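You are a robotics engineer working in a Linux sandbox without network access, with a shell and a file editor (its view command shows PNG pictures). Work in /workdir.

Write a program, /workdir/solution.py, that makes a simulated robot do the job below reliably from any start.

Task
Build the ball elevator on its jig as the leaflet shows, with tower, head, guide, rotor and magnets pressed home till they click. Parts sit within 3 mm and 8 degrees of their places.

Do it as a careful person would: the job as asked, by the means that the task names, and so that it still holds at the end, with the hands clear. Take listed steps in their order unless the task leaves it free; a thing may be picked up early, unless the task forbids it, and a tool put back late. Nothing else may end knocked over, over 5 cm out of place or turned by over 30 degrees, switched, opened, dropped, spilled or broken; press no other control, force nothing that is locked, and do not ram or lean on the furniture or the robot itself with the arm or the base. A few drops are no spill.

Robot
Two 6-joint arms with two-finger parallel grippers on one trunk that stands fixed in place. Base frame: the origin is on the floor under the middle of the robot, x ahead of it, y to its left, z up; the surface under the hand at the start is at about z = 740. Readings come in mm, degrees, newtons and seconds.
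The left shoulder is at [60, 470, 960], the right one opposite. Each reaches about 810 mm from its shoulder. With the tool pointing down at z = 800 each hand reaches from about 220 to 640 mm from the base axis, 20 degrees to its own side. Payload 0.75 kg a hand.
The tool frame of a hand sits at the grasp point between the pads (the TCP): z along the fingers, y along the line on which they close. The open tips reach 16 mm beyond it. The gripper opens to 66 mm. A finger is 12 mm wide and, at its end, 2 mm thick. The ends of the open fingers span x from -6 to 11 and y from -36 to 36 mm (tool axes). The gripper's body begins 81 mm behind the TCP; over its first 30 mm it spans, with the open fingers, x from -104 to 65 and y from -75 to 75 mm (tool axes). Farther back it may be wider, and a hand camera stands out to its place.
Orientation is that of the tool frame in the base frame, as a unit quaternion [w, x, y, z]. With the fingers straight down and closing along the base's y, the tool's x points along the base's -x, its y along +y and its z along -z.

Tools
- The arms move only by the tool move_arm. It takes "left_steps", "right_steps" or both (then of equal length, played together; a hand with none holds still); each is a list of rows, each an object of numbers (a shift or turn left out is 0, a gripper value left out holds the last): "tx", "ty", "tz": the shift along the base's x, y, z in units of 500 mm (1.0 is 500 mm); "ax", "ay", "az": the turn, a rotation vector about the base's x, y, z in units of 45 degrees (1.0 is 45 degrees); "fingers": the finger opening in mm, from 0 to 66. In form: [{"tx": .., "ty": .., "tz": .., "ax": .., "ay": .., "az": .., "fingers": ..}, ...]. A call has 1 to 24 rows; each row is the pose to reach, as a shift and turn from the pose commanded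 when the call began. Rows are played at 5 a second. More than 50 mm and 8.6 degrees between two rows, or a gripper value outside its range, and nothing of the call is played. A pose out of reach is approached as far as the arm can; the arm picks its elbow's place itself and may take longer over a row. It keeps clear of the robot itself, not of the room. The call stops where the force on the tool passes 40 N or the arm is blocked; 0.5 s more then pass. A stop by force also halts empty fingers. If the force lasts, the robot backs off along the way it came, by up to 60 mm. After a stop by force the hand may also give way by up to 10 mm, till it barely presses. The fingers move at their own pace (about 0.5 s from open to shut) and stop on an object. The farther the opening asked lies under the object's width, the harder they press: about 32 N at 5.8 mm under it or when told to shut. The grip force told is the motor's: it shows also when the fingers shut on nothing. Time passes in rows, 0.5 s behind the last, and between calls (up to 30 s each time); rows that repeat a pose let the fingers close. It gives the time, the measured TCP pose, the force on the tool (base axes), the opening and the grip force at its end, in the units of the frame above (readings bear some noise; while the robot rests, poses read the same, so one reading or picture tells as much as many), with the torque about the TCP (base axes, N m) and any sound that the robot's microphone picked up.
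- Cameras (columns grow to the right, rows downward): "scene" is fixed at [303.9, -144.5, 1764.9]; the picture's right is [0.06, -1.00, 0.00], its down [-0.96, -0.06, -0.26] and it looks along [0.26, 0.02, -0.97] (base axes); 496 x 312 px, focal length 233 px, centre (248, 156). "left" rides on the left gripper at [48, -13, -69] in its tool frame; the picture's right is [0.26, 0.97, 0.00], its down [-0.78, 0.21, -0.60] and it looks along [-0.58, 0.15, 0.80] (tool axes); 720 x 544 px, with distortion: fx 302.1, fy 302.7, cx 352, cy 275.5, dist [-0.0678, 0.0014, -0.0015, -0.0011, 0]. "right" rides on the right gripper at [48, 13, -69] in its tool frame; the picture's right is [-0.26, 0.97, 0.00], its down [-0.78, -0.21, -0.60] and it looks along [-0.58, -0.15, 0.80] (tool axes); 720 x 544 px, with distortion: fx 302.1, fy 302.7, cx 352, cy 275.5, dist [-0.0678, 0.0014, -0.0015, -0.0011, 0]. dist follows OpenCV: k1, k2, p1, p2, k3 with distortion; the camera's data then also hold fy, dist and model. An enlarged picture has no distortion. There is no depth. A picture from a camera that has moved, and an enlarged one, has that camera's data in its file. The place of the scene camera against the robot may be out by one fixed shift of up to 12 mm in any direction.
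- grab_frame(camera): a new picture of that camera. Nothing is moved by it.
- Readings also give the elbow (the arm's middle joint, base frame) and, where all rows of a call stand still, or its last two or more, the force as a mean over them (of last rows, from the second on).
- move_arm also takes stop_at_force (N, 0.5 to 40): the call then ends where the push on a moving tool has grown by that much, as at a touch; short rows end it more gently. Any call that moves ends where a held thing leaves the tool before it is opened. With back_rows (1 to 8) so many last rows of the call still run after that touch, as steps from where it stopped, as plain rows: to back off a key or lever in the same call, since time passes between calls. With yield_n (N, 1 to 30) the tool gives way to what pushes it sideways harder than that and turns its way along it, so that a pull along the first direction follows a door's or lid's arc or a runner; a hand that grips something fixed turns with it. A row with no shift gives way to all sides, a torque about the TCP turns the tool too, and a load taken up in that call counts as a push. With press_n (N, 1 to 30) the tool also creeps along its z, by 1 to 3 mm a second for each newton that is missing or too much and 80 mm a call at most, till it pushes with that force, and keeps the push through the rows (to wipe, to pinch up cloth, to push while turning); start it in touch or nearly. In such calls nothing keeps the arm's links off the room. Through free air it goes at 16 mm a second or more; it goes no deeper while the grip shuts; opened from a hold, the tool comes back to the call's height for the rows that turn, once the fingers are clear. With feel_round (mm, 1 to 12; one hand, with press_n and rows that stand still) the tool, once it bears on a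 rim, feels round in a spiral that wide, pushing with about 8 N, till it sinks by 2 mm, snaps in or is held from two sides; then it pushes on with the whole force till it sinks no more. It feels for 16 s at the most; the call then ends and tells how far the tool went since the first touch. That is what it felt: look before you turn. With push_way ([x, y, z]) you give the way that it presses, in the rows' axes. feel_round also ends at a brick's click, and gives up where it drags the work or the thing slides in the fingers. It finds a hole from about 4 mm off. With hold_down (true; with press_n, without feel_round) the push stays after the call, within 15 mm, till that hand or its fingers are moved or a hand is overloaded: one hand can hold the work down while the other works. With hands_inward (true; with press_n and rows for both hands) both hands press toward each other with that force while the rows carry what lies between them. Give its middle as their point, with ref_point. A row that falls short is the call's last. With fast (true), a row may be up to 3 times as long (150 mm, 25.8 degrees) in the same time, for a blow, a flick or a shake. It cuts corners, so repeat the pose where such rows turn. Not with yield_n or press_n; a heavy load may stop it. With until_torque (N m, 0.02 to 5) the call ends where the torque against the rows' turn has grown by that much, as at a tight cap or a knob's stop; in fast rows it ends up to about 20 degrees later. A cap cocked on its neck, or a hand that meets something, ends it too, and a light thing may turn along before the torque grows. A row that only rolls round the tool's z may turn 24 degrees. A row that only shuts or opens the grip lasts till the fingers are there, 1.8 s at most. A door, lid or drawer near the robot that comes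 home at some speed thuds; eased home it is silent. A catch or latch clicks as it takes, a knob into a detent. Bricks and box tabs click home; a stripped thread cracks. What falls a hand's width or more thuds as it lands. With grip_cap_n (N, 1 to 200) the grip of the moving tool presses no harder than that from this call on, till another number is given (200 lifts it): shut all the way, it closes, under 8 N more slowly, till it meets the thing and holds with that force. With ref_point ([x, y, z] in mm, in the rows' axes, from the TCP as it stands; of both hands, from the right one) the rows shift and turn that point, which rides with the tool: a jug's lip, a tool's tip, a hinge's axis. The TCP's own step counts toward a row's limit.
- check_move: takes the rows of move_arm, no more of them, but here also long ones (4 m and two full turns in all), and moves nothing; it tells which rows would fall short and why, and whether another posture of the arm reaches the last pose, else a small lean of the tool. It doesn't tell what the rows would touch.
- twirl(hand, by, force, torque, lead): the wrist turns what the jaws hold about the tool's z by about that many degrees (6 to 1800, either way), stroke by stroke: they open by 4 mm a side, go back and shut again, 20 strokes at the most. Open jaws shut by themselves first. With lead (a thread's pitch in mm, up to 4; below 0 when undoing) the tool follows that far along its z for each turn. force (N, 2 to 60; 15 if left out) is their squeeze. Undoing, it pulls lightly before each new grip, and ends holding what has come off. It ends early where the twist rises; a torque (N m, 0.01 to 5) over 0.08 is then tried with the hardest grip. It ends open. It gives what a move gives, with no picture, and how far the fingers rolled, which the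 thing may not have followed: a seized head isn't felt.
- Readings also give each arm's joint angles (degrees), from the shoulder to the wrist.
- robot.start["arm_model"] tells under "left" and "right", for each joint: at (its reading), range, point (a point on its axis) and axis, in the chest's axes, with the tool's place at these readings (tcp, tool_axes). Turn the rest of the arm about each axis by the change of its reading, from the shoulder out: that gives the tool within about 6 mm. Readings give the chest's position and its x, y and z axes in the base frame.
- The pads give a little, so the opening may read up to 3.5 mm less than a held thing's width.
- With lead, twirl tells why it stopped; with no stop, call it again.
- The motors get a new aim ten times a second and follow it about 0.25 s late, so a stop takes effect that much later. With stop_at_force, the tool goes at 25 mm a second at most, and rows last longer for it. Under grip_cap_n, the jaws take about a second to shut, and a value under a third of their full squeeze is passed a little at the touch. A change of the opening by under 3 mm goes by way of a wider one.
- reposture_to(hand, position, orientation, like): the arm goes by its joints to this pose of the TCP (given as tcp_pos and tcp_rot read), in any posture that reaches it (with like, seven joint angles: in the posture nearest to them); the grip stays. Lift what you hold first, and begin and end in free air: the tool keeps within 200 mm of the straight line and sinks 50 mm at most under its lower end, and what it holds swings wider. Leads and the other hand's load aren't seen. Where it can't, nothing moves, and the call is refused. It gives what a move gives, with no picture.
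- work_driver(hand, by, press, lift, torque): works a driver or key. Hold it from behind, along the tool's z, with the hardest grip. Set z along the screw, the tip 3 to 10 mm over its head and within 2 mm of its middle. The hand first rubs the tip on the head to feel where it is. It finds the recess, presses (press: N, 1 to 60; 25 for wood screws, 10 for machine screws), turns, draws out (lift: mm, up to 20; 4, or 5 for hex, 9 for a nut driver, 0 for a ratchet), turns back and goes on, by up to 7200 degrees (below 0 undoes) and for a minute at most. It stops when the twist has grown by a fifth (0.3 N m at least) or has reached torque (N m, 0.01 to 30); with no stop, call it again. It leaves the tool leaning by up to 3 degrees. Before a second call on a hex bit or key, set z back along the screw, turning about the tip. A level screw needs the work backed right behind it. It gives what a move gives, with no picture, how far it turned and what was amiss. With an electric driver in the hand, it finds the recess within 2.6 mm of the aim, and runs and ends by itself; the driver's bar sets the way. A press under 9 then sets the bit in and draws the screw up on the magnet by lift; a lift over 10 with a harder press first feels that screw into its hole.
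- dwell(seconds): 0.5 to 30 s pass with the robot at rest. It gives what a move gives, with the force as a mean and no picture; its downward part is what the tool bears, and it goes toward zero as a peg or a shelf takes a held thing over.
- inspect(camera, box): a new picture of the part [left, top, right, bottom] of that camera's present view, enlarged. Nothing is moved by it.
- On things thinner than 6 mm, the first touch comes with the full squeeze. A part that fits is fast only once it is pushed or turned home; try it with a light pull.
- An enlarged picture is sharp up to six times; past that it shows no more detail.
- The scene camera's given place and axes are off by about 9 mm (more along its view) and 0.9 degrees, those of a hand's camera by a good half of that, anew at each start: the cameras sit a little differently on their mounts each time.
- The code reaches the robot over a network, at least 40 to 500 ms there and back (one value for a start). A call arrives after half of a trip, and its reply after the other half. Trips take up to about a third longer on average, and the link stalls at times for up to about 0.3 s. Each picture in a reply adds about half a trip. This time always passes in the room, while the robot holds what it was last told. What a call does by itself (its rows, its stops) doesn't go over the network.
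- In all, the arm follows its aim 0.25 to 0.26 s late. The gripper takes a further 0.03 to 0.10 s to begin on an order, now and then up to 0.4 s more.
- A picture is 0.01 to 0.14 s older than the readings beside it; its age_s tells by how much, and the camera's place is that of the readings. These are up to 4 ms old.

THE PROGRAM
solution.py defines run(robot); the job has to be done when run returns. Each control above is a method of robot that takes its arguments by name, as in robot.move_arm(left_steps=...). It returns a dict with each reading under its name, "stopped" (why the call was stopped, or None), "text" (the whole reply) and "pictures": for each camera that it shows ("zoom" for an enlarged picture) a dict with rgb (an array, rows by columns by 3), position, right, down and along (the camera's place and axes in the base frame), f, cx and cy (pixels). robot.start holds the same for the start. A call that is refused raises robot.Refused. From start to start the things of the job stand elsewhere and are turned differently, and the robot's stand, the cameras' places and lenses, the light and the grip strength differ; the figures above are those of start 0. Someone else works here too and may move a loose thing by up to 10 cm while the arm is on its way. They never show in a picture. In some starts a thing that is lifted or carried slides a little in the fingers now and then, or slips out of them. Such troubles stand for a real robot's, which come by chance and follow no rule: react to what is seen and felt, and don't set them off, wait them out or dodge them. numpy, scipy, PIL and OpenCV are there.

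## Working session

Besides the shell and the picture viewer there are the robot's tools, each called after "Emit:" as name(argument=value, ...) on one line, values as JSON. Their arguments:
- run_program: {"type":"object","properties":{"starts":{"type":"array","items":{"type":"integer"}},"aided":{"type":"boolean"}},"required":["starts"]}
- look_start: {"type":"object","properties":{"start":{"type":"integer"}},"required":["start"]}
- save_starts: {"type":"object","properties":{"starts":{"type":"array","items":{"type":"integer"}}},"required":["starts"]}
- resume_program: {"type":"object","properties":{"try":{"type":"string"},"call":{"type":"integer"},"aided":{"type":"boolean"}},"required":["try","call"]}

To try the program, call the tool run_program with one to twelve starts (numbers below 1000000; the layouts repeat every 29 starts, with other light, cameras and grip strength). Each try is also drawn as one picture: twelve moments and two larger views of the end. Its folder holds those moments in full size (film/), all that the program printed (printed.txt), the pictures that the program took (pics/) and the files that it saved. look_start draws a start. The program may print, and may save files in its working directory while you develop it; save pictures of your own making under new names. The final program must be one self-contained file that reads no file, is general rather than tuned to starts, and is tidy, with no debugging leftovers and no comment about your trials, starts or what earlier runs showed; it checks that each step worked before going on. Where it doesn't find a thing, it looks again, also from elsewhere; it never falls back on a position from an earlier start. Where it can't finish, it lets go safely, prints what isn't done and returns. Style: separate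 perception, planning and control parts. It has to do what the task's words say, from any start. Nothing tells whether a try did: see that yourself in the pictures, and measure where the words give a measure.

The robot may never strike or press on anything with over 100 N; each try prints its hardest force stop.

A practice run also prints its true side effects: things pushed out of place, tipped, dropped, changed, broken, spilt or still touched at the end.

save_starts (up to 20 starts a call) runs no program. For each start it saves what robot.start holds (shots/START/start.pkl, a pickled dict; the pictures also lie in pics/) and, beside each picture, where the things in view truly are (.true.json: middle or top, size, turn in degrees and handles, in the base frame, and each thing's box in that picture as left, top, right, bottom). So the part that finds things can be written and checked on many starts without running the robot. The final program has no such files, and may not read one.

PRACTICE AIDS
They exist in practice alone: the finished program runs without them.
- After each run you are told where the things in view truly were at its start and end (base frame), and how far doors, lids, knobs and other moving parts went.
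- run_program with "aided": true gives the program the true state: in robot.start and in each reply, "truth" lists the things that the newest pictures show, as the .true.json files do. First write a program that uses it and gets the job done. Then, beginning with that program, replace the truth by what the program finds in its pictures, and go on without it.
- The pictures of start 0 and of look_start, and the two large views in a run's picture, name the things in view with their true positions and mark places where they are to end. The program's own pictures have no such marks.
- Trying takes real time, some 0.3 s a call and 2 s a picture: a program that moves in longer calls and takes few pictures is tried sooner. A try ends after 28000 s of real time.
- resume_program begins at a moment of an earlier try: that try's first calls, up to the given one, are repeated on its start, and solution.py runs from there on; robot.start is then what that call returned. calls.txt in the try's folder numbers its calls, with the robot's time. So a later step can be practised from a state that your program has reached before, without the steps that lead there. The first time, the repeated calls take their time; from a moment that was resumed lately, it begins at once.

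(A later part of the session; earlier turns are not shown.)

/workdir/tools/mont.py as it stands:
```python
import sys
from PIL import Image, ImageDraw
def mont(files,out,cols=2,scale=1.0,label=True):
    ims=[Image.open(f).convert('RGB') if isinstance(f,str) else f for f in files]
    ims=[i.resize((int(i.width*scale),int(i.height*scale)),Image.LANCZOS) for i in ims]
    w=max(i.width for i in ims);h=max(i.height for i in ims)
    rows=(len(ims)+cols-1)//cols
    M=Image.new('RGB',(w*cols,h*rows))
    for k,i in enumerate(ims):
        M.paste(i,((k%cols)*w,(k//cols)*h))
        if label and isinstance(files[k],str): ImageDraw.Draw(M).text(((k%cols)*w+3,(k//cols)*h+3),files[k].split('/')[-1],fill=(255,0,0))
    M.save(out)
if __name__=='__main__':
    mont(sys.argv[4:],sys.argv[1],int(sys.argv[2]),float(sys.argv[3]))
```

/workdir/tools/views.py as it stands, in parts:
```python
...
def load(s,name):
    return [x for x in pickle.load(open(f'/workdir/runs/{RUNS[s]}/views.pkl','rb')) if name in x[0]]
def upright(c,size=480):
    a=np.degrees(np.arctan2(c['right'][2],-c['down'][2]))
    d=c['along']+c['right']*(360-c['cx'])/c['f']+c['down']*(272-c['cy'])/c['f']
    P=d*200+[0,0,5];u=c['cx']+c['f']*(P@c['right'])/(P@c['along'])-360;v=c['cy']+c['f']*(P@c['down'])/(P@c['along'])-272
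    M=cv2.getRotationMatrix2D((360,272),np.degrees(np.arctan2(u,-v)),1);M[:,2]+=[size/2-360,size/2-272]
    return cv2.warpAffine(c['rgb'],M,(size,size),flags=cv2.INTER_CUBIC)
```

View /workdir/tmp/a.png

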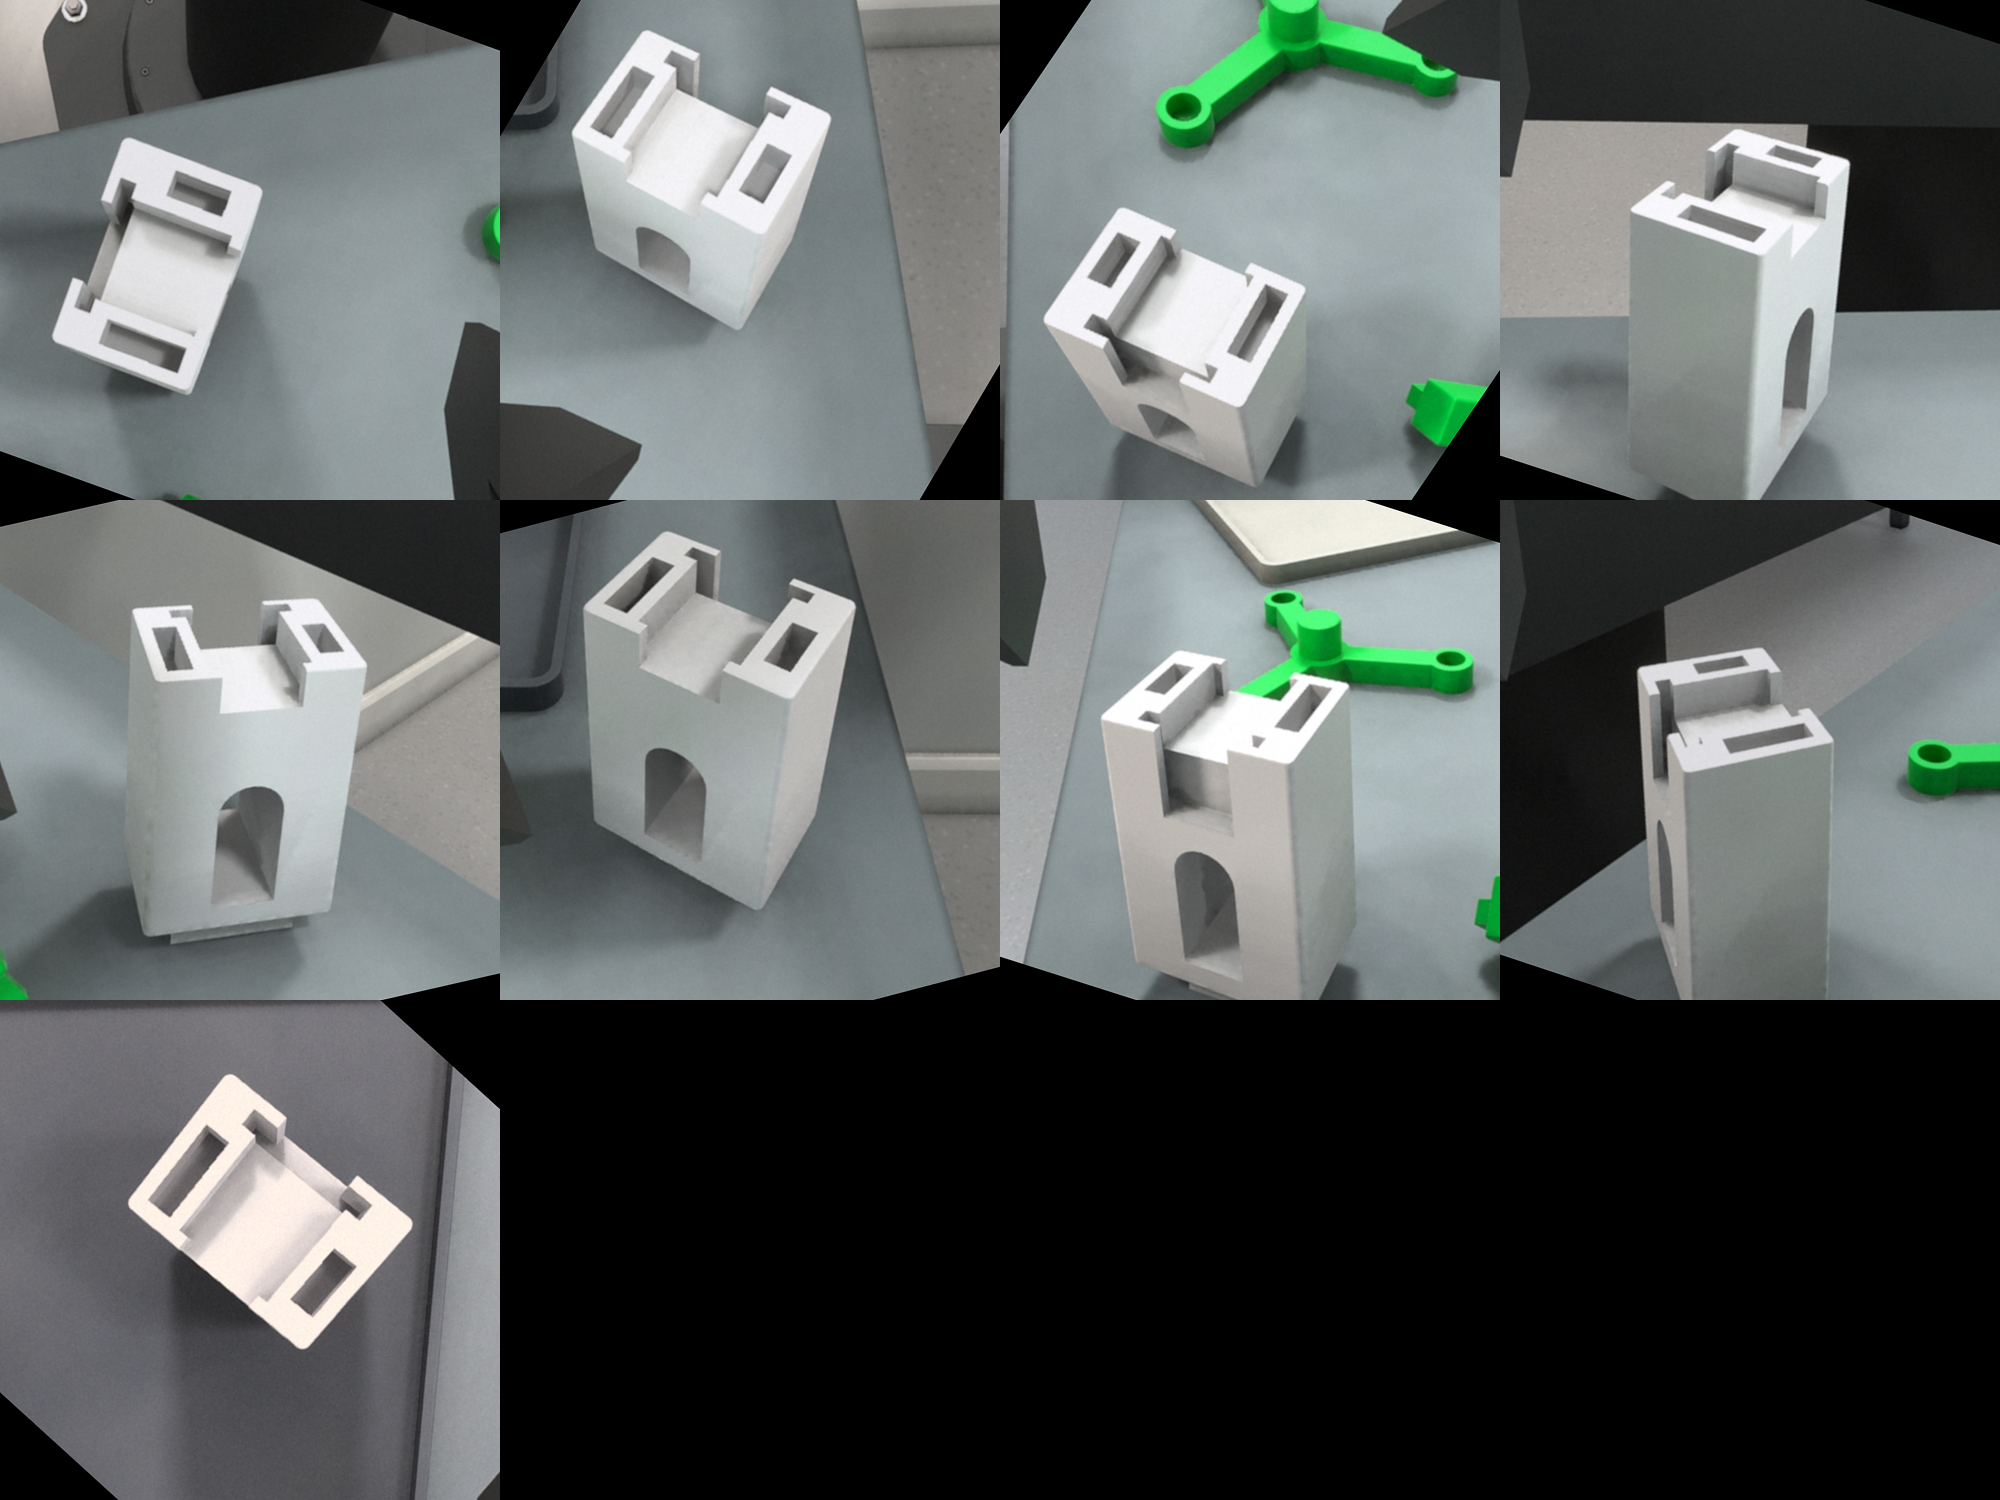

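```bash
cd /workdir; python3 - <<E
import sys; sys.path.insert(0,'tools')
from mont import *; from views import *
o=load(8,'head');print(len(o))
mont([Image.fromarray(upright(x[4],500)) for x in o+load(6,'head')[-1:]],'tmp/a.png',4,0.9)
g=[]
for s in (5,11,15,8,3):
    o=load(s,'guide');print(len(o));g+=[o[i] for i in (0,3,5,7,-1)]
mont([Image.fromarray(upright(x[4],440)) for x in g],'tmp/b.png',5,0.8)
E
```

```text
11
11
11
11
11
11
```

View /workdir/tmp/a.png

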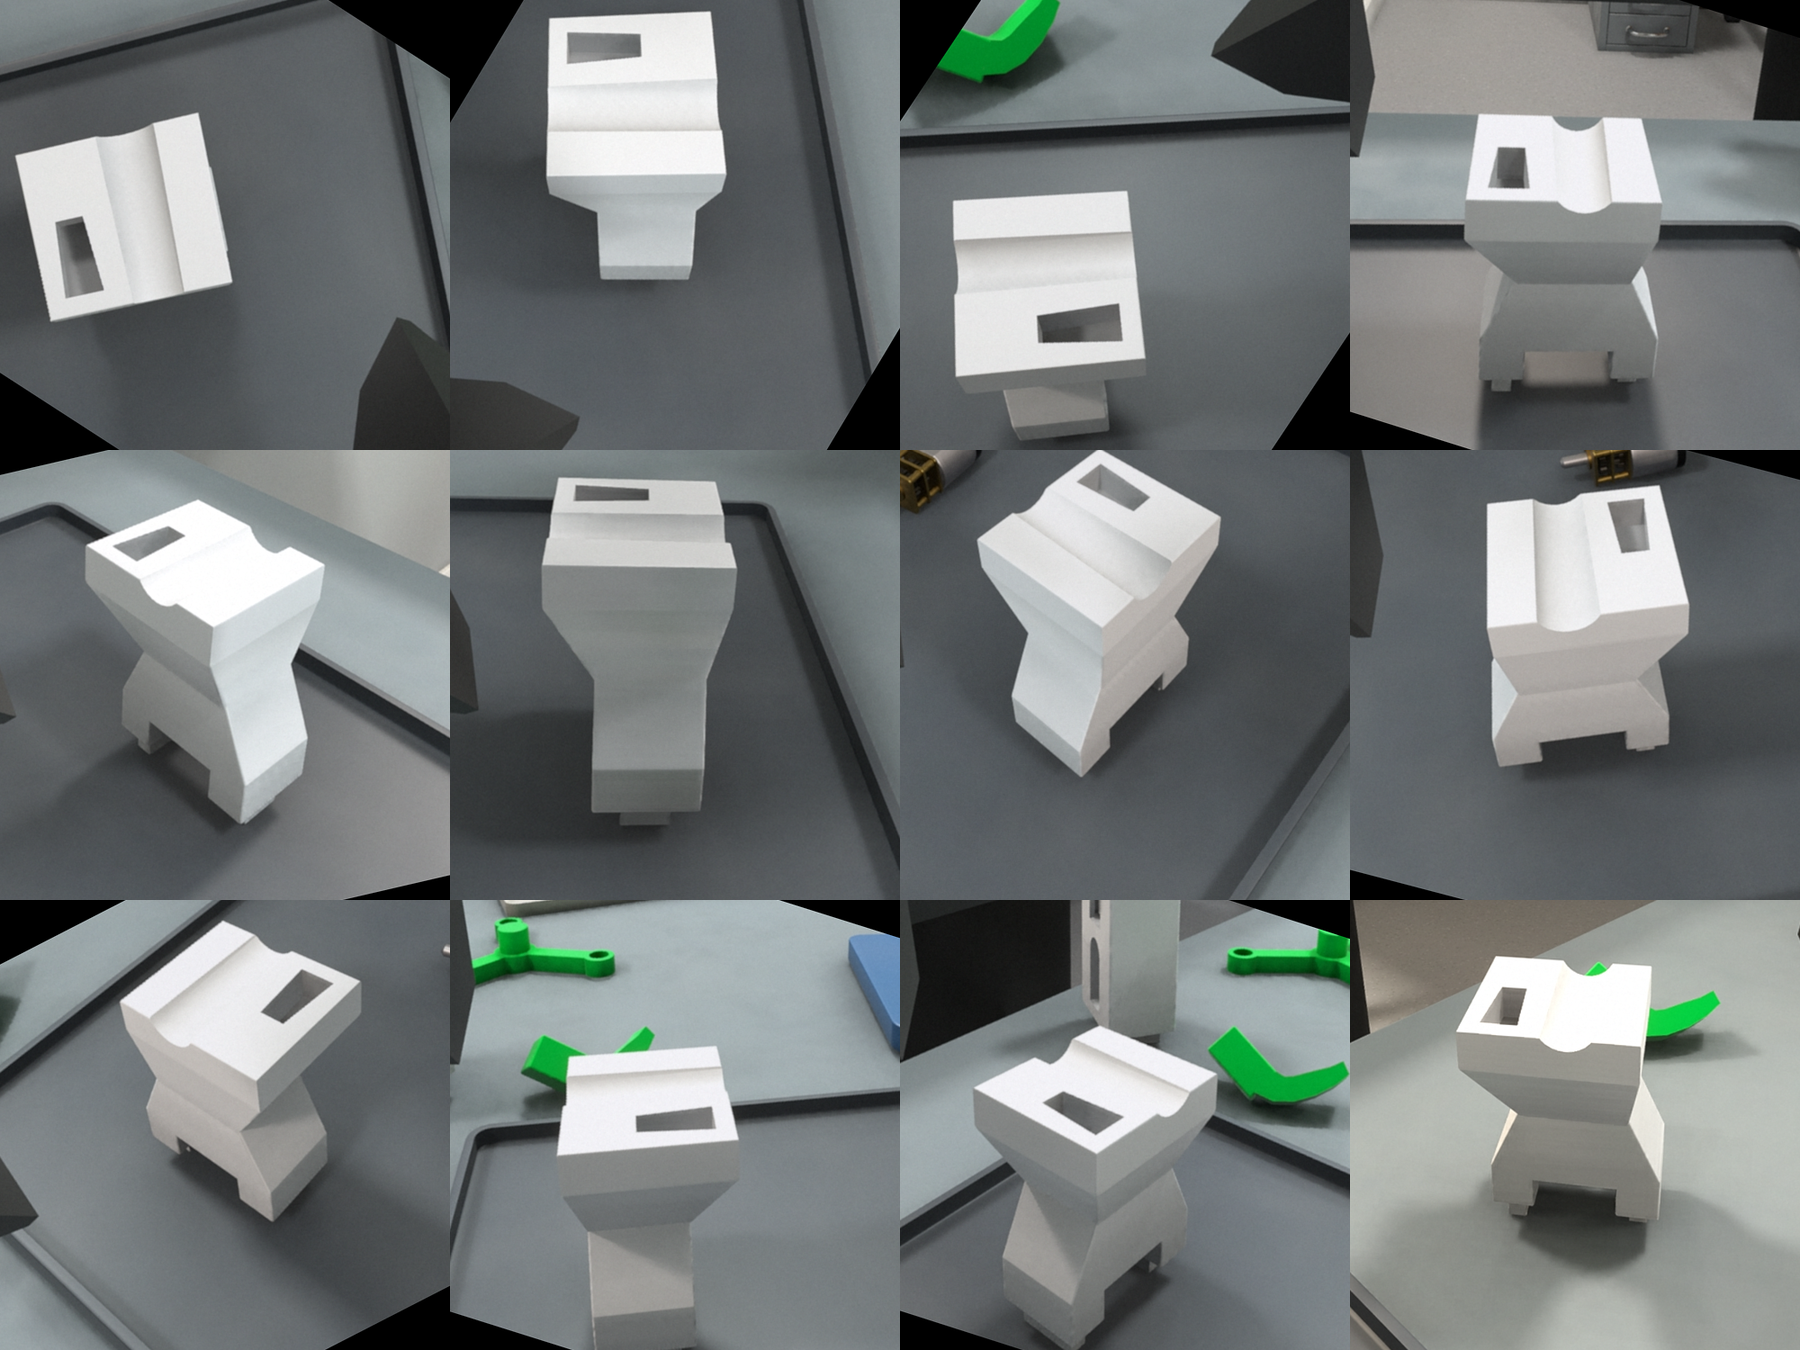

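View /workdir/tmp/b.png

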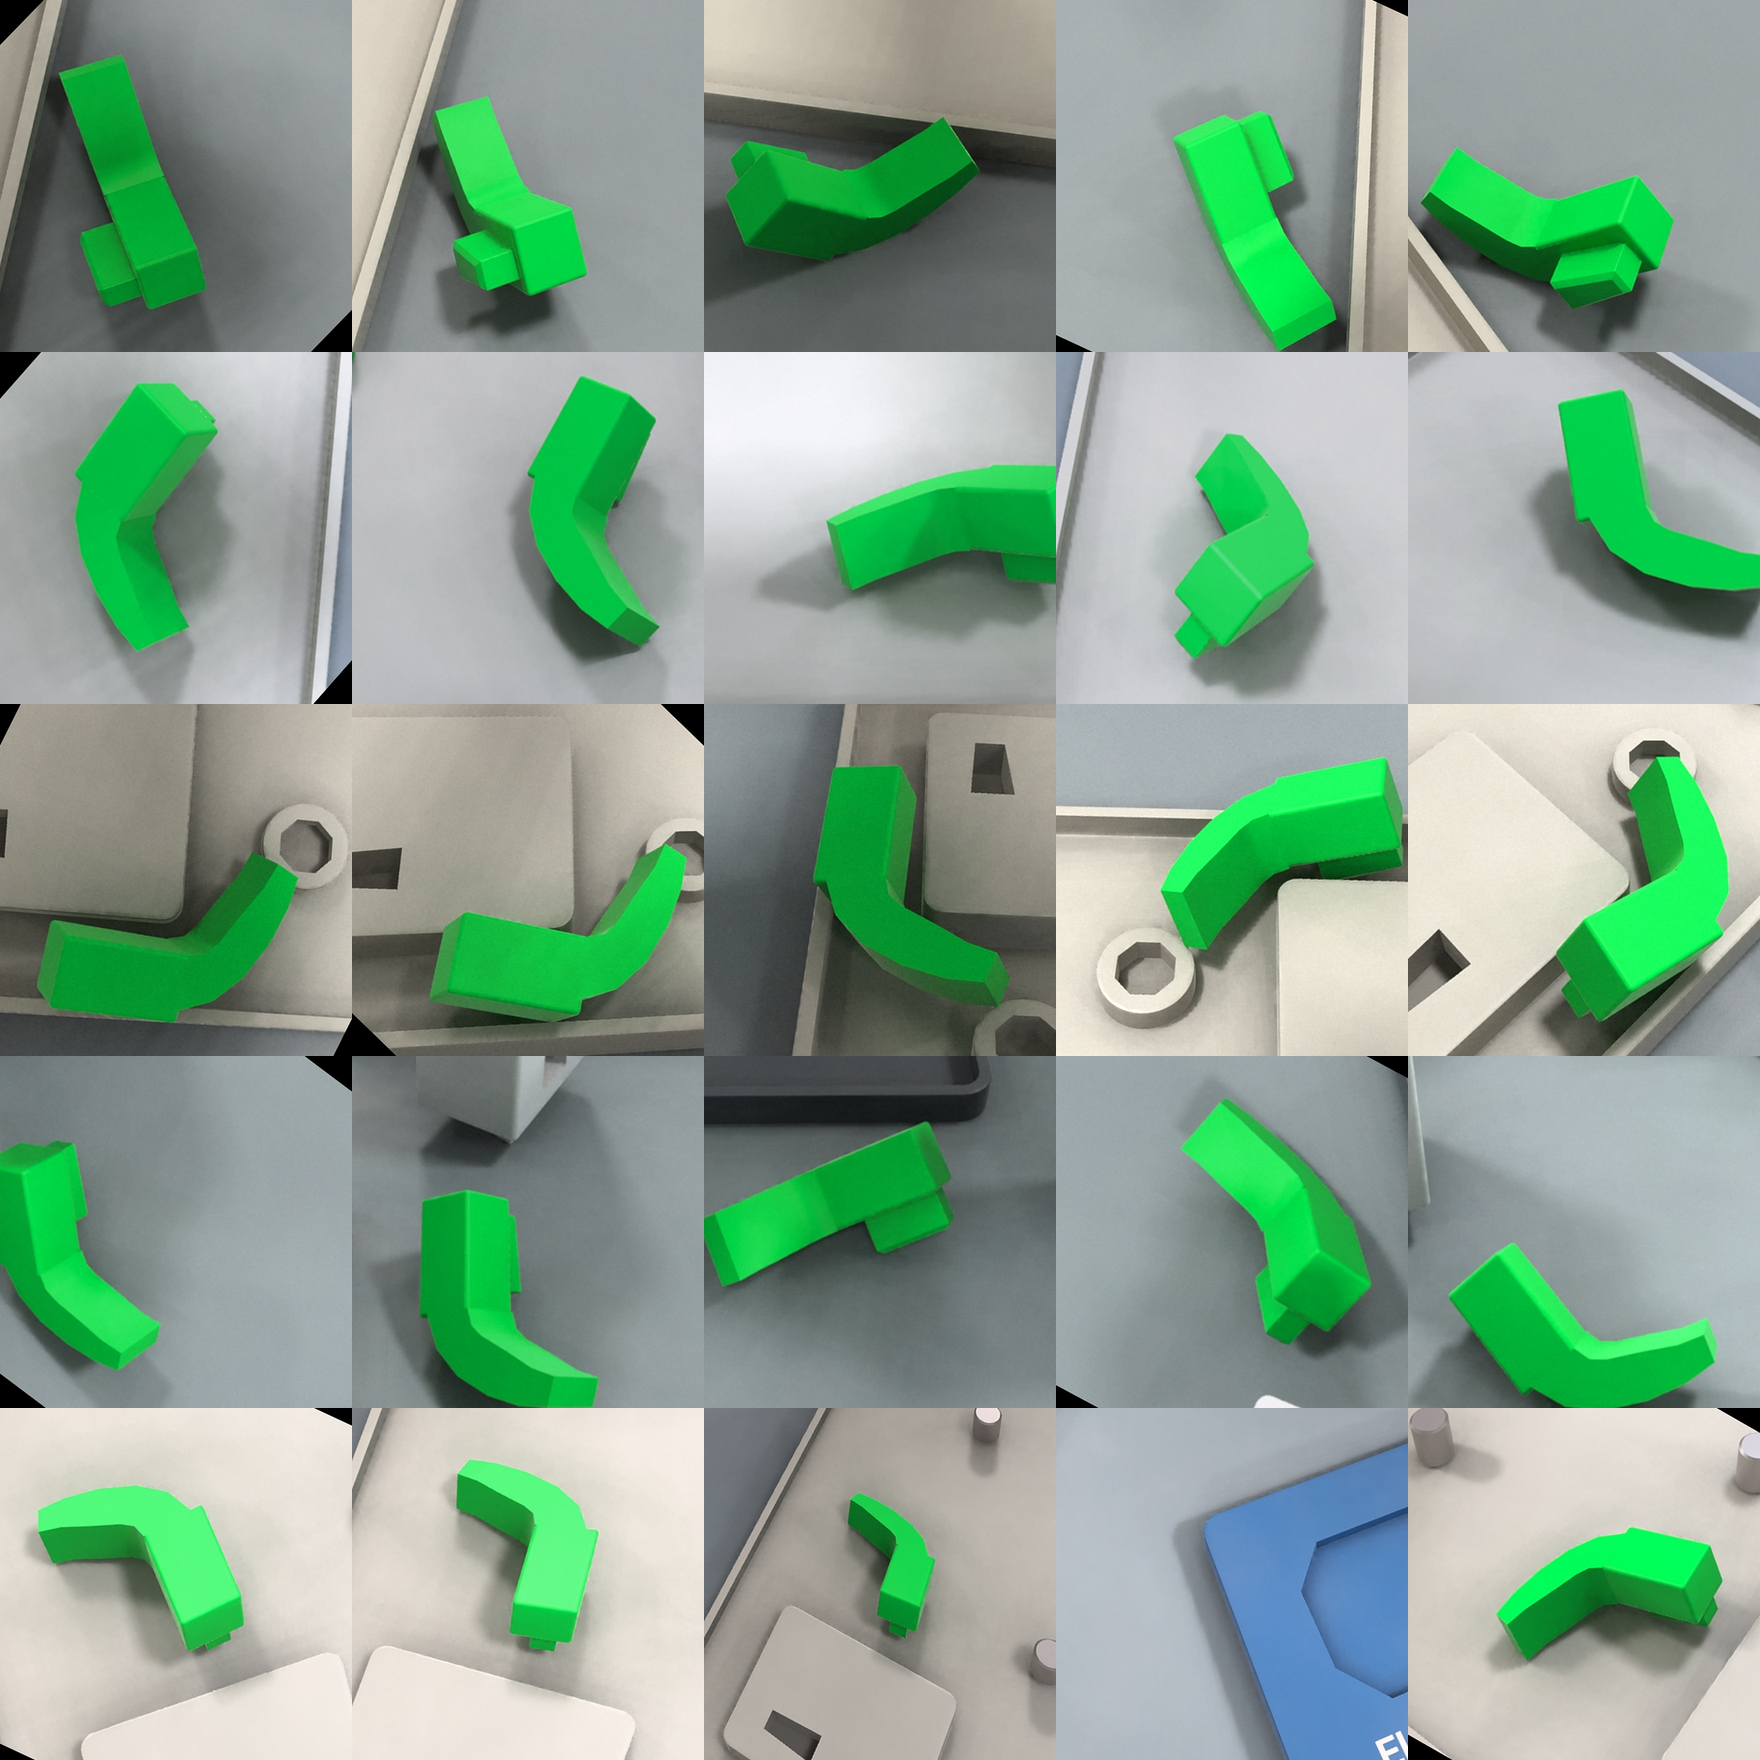

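```bash
cd /workdir; python3 - <<E
import sys; sys.path.insert(0,'tools')
from mont import *; from views import *
g=[load(15,'gear')[i] for i in (0,3,5,6,8)]+[load(15,'three')[i] for i in (0,5)]+[load(6,'foot')[i] for i in (0,)]+[load(8,'cover')[i] for i in (5,)]+[load(11,'cover')[i] for i in (7,)]+[load(5,'rotor parts')[0],load(5,'elevator parts')[0]]
mont([Image.fromarray(upright(x[4],500)) for x in g],'tmp/b.png',4,0.9)
E
```

```text
(no output)
```

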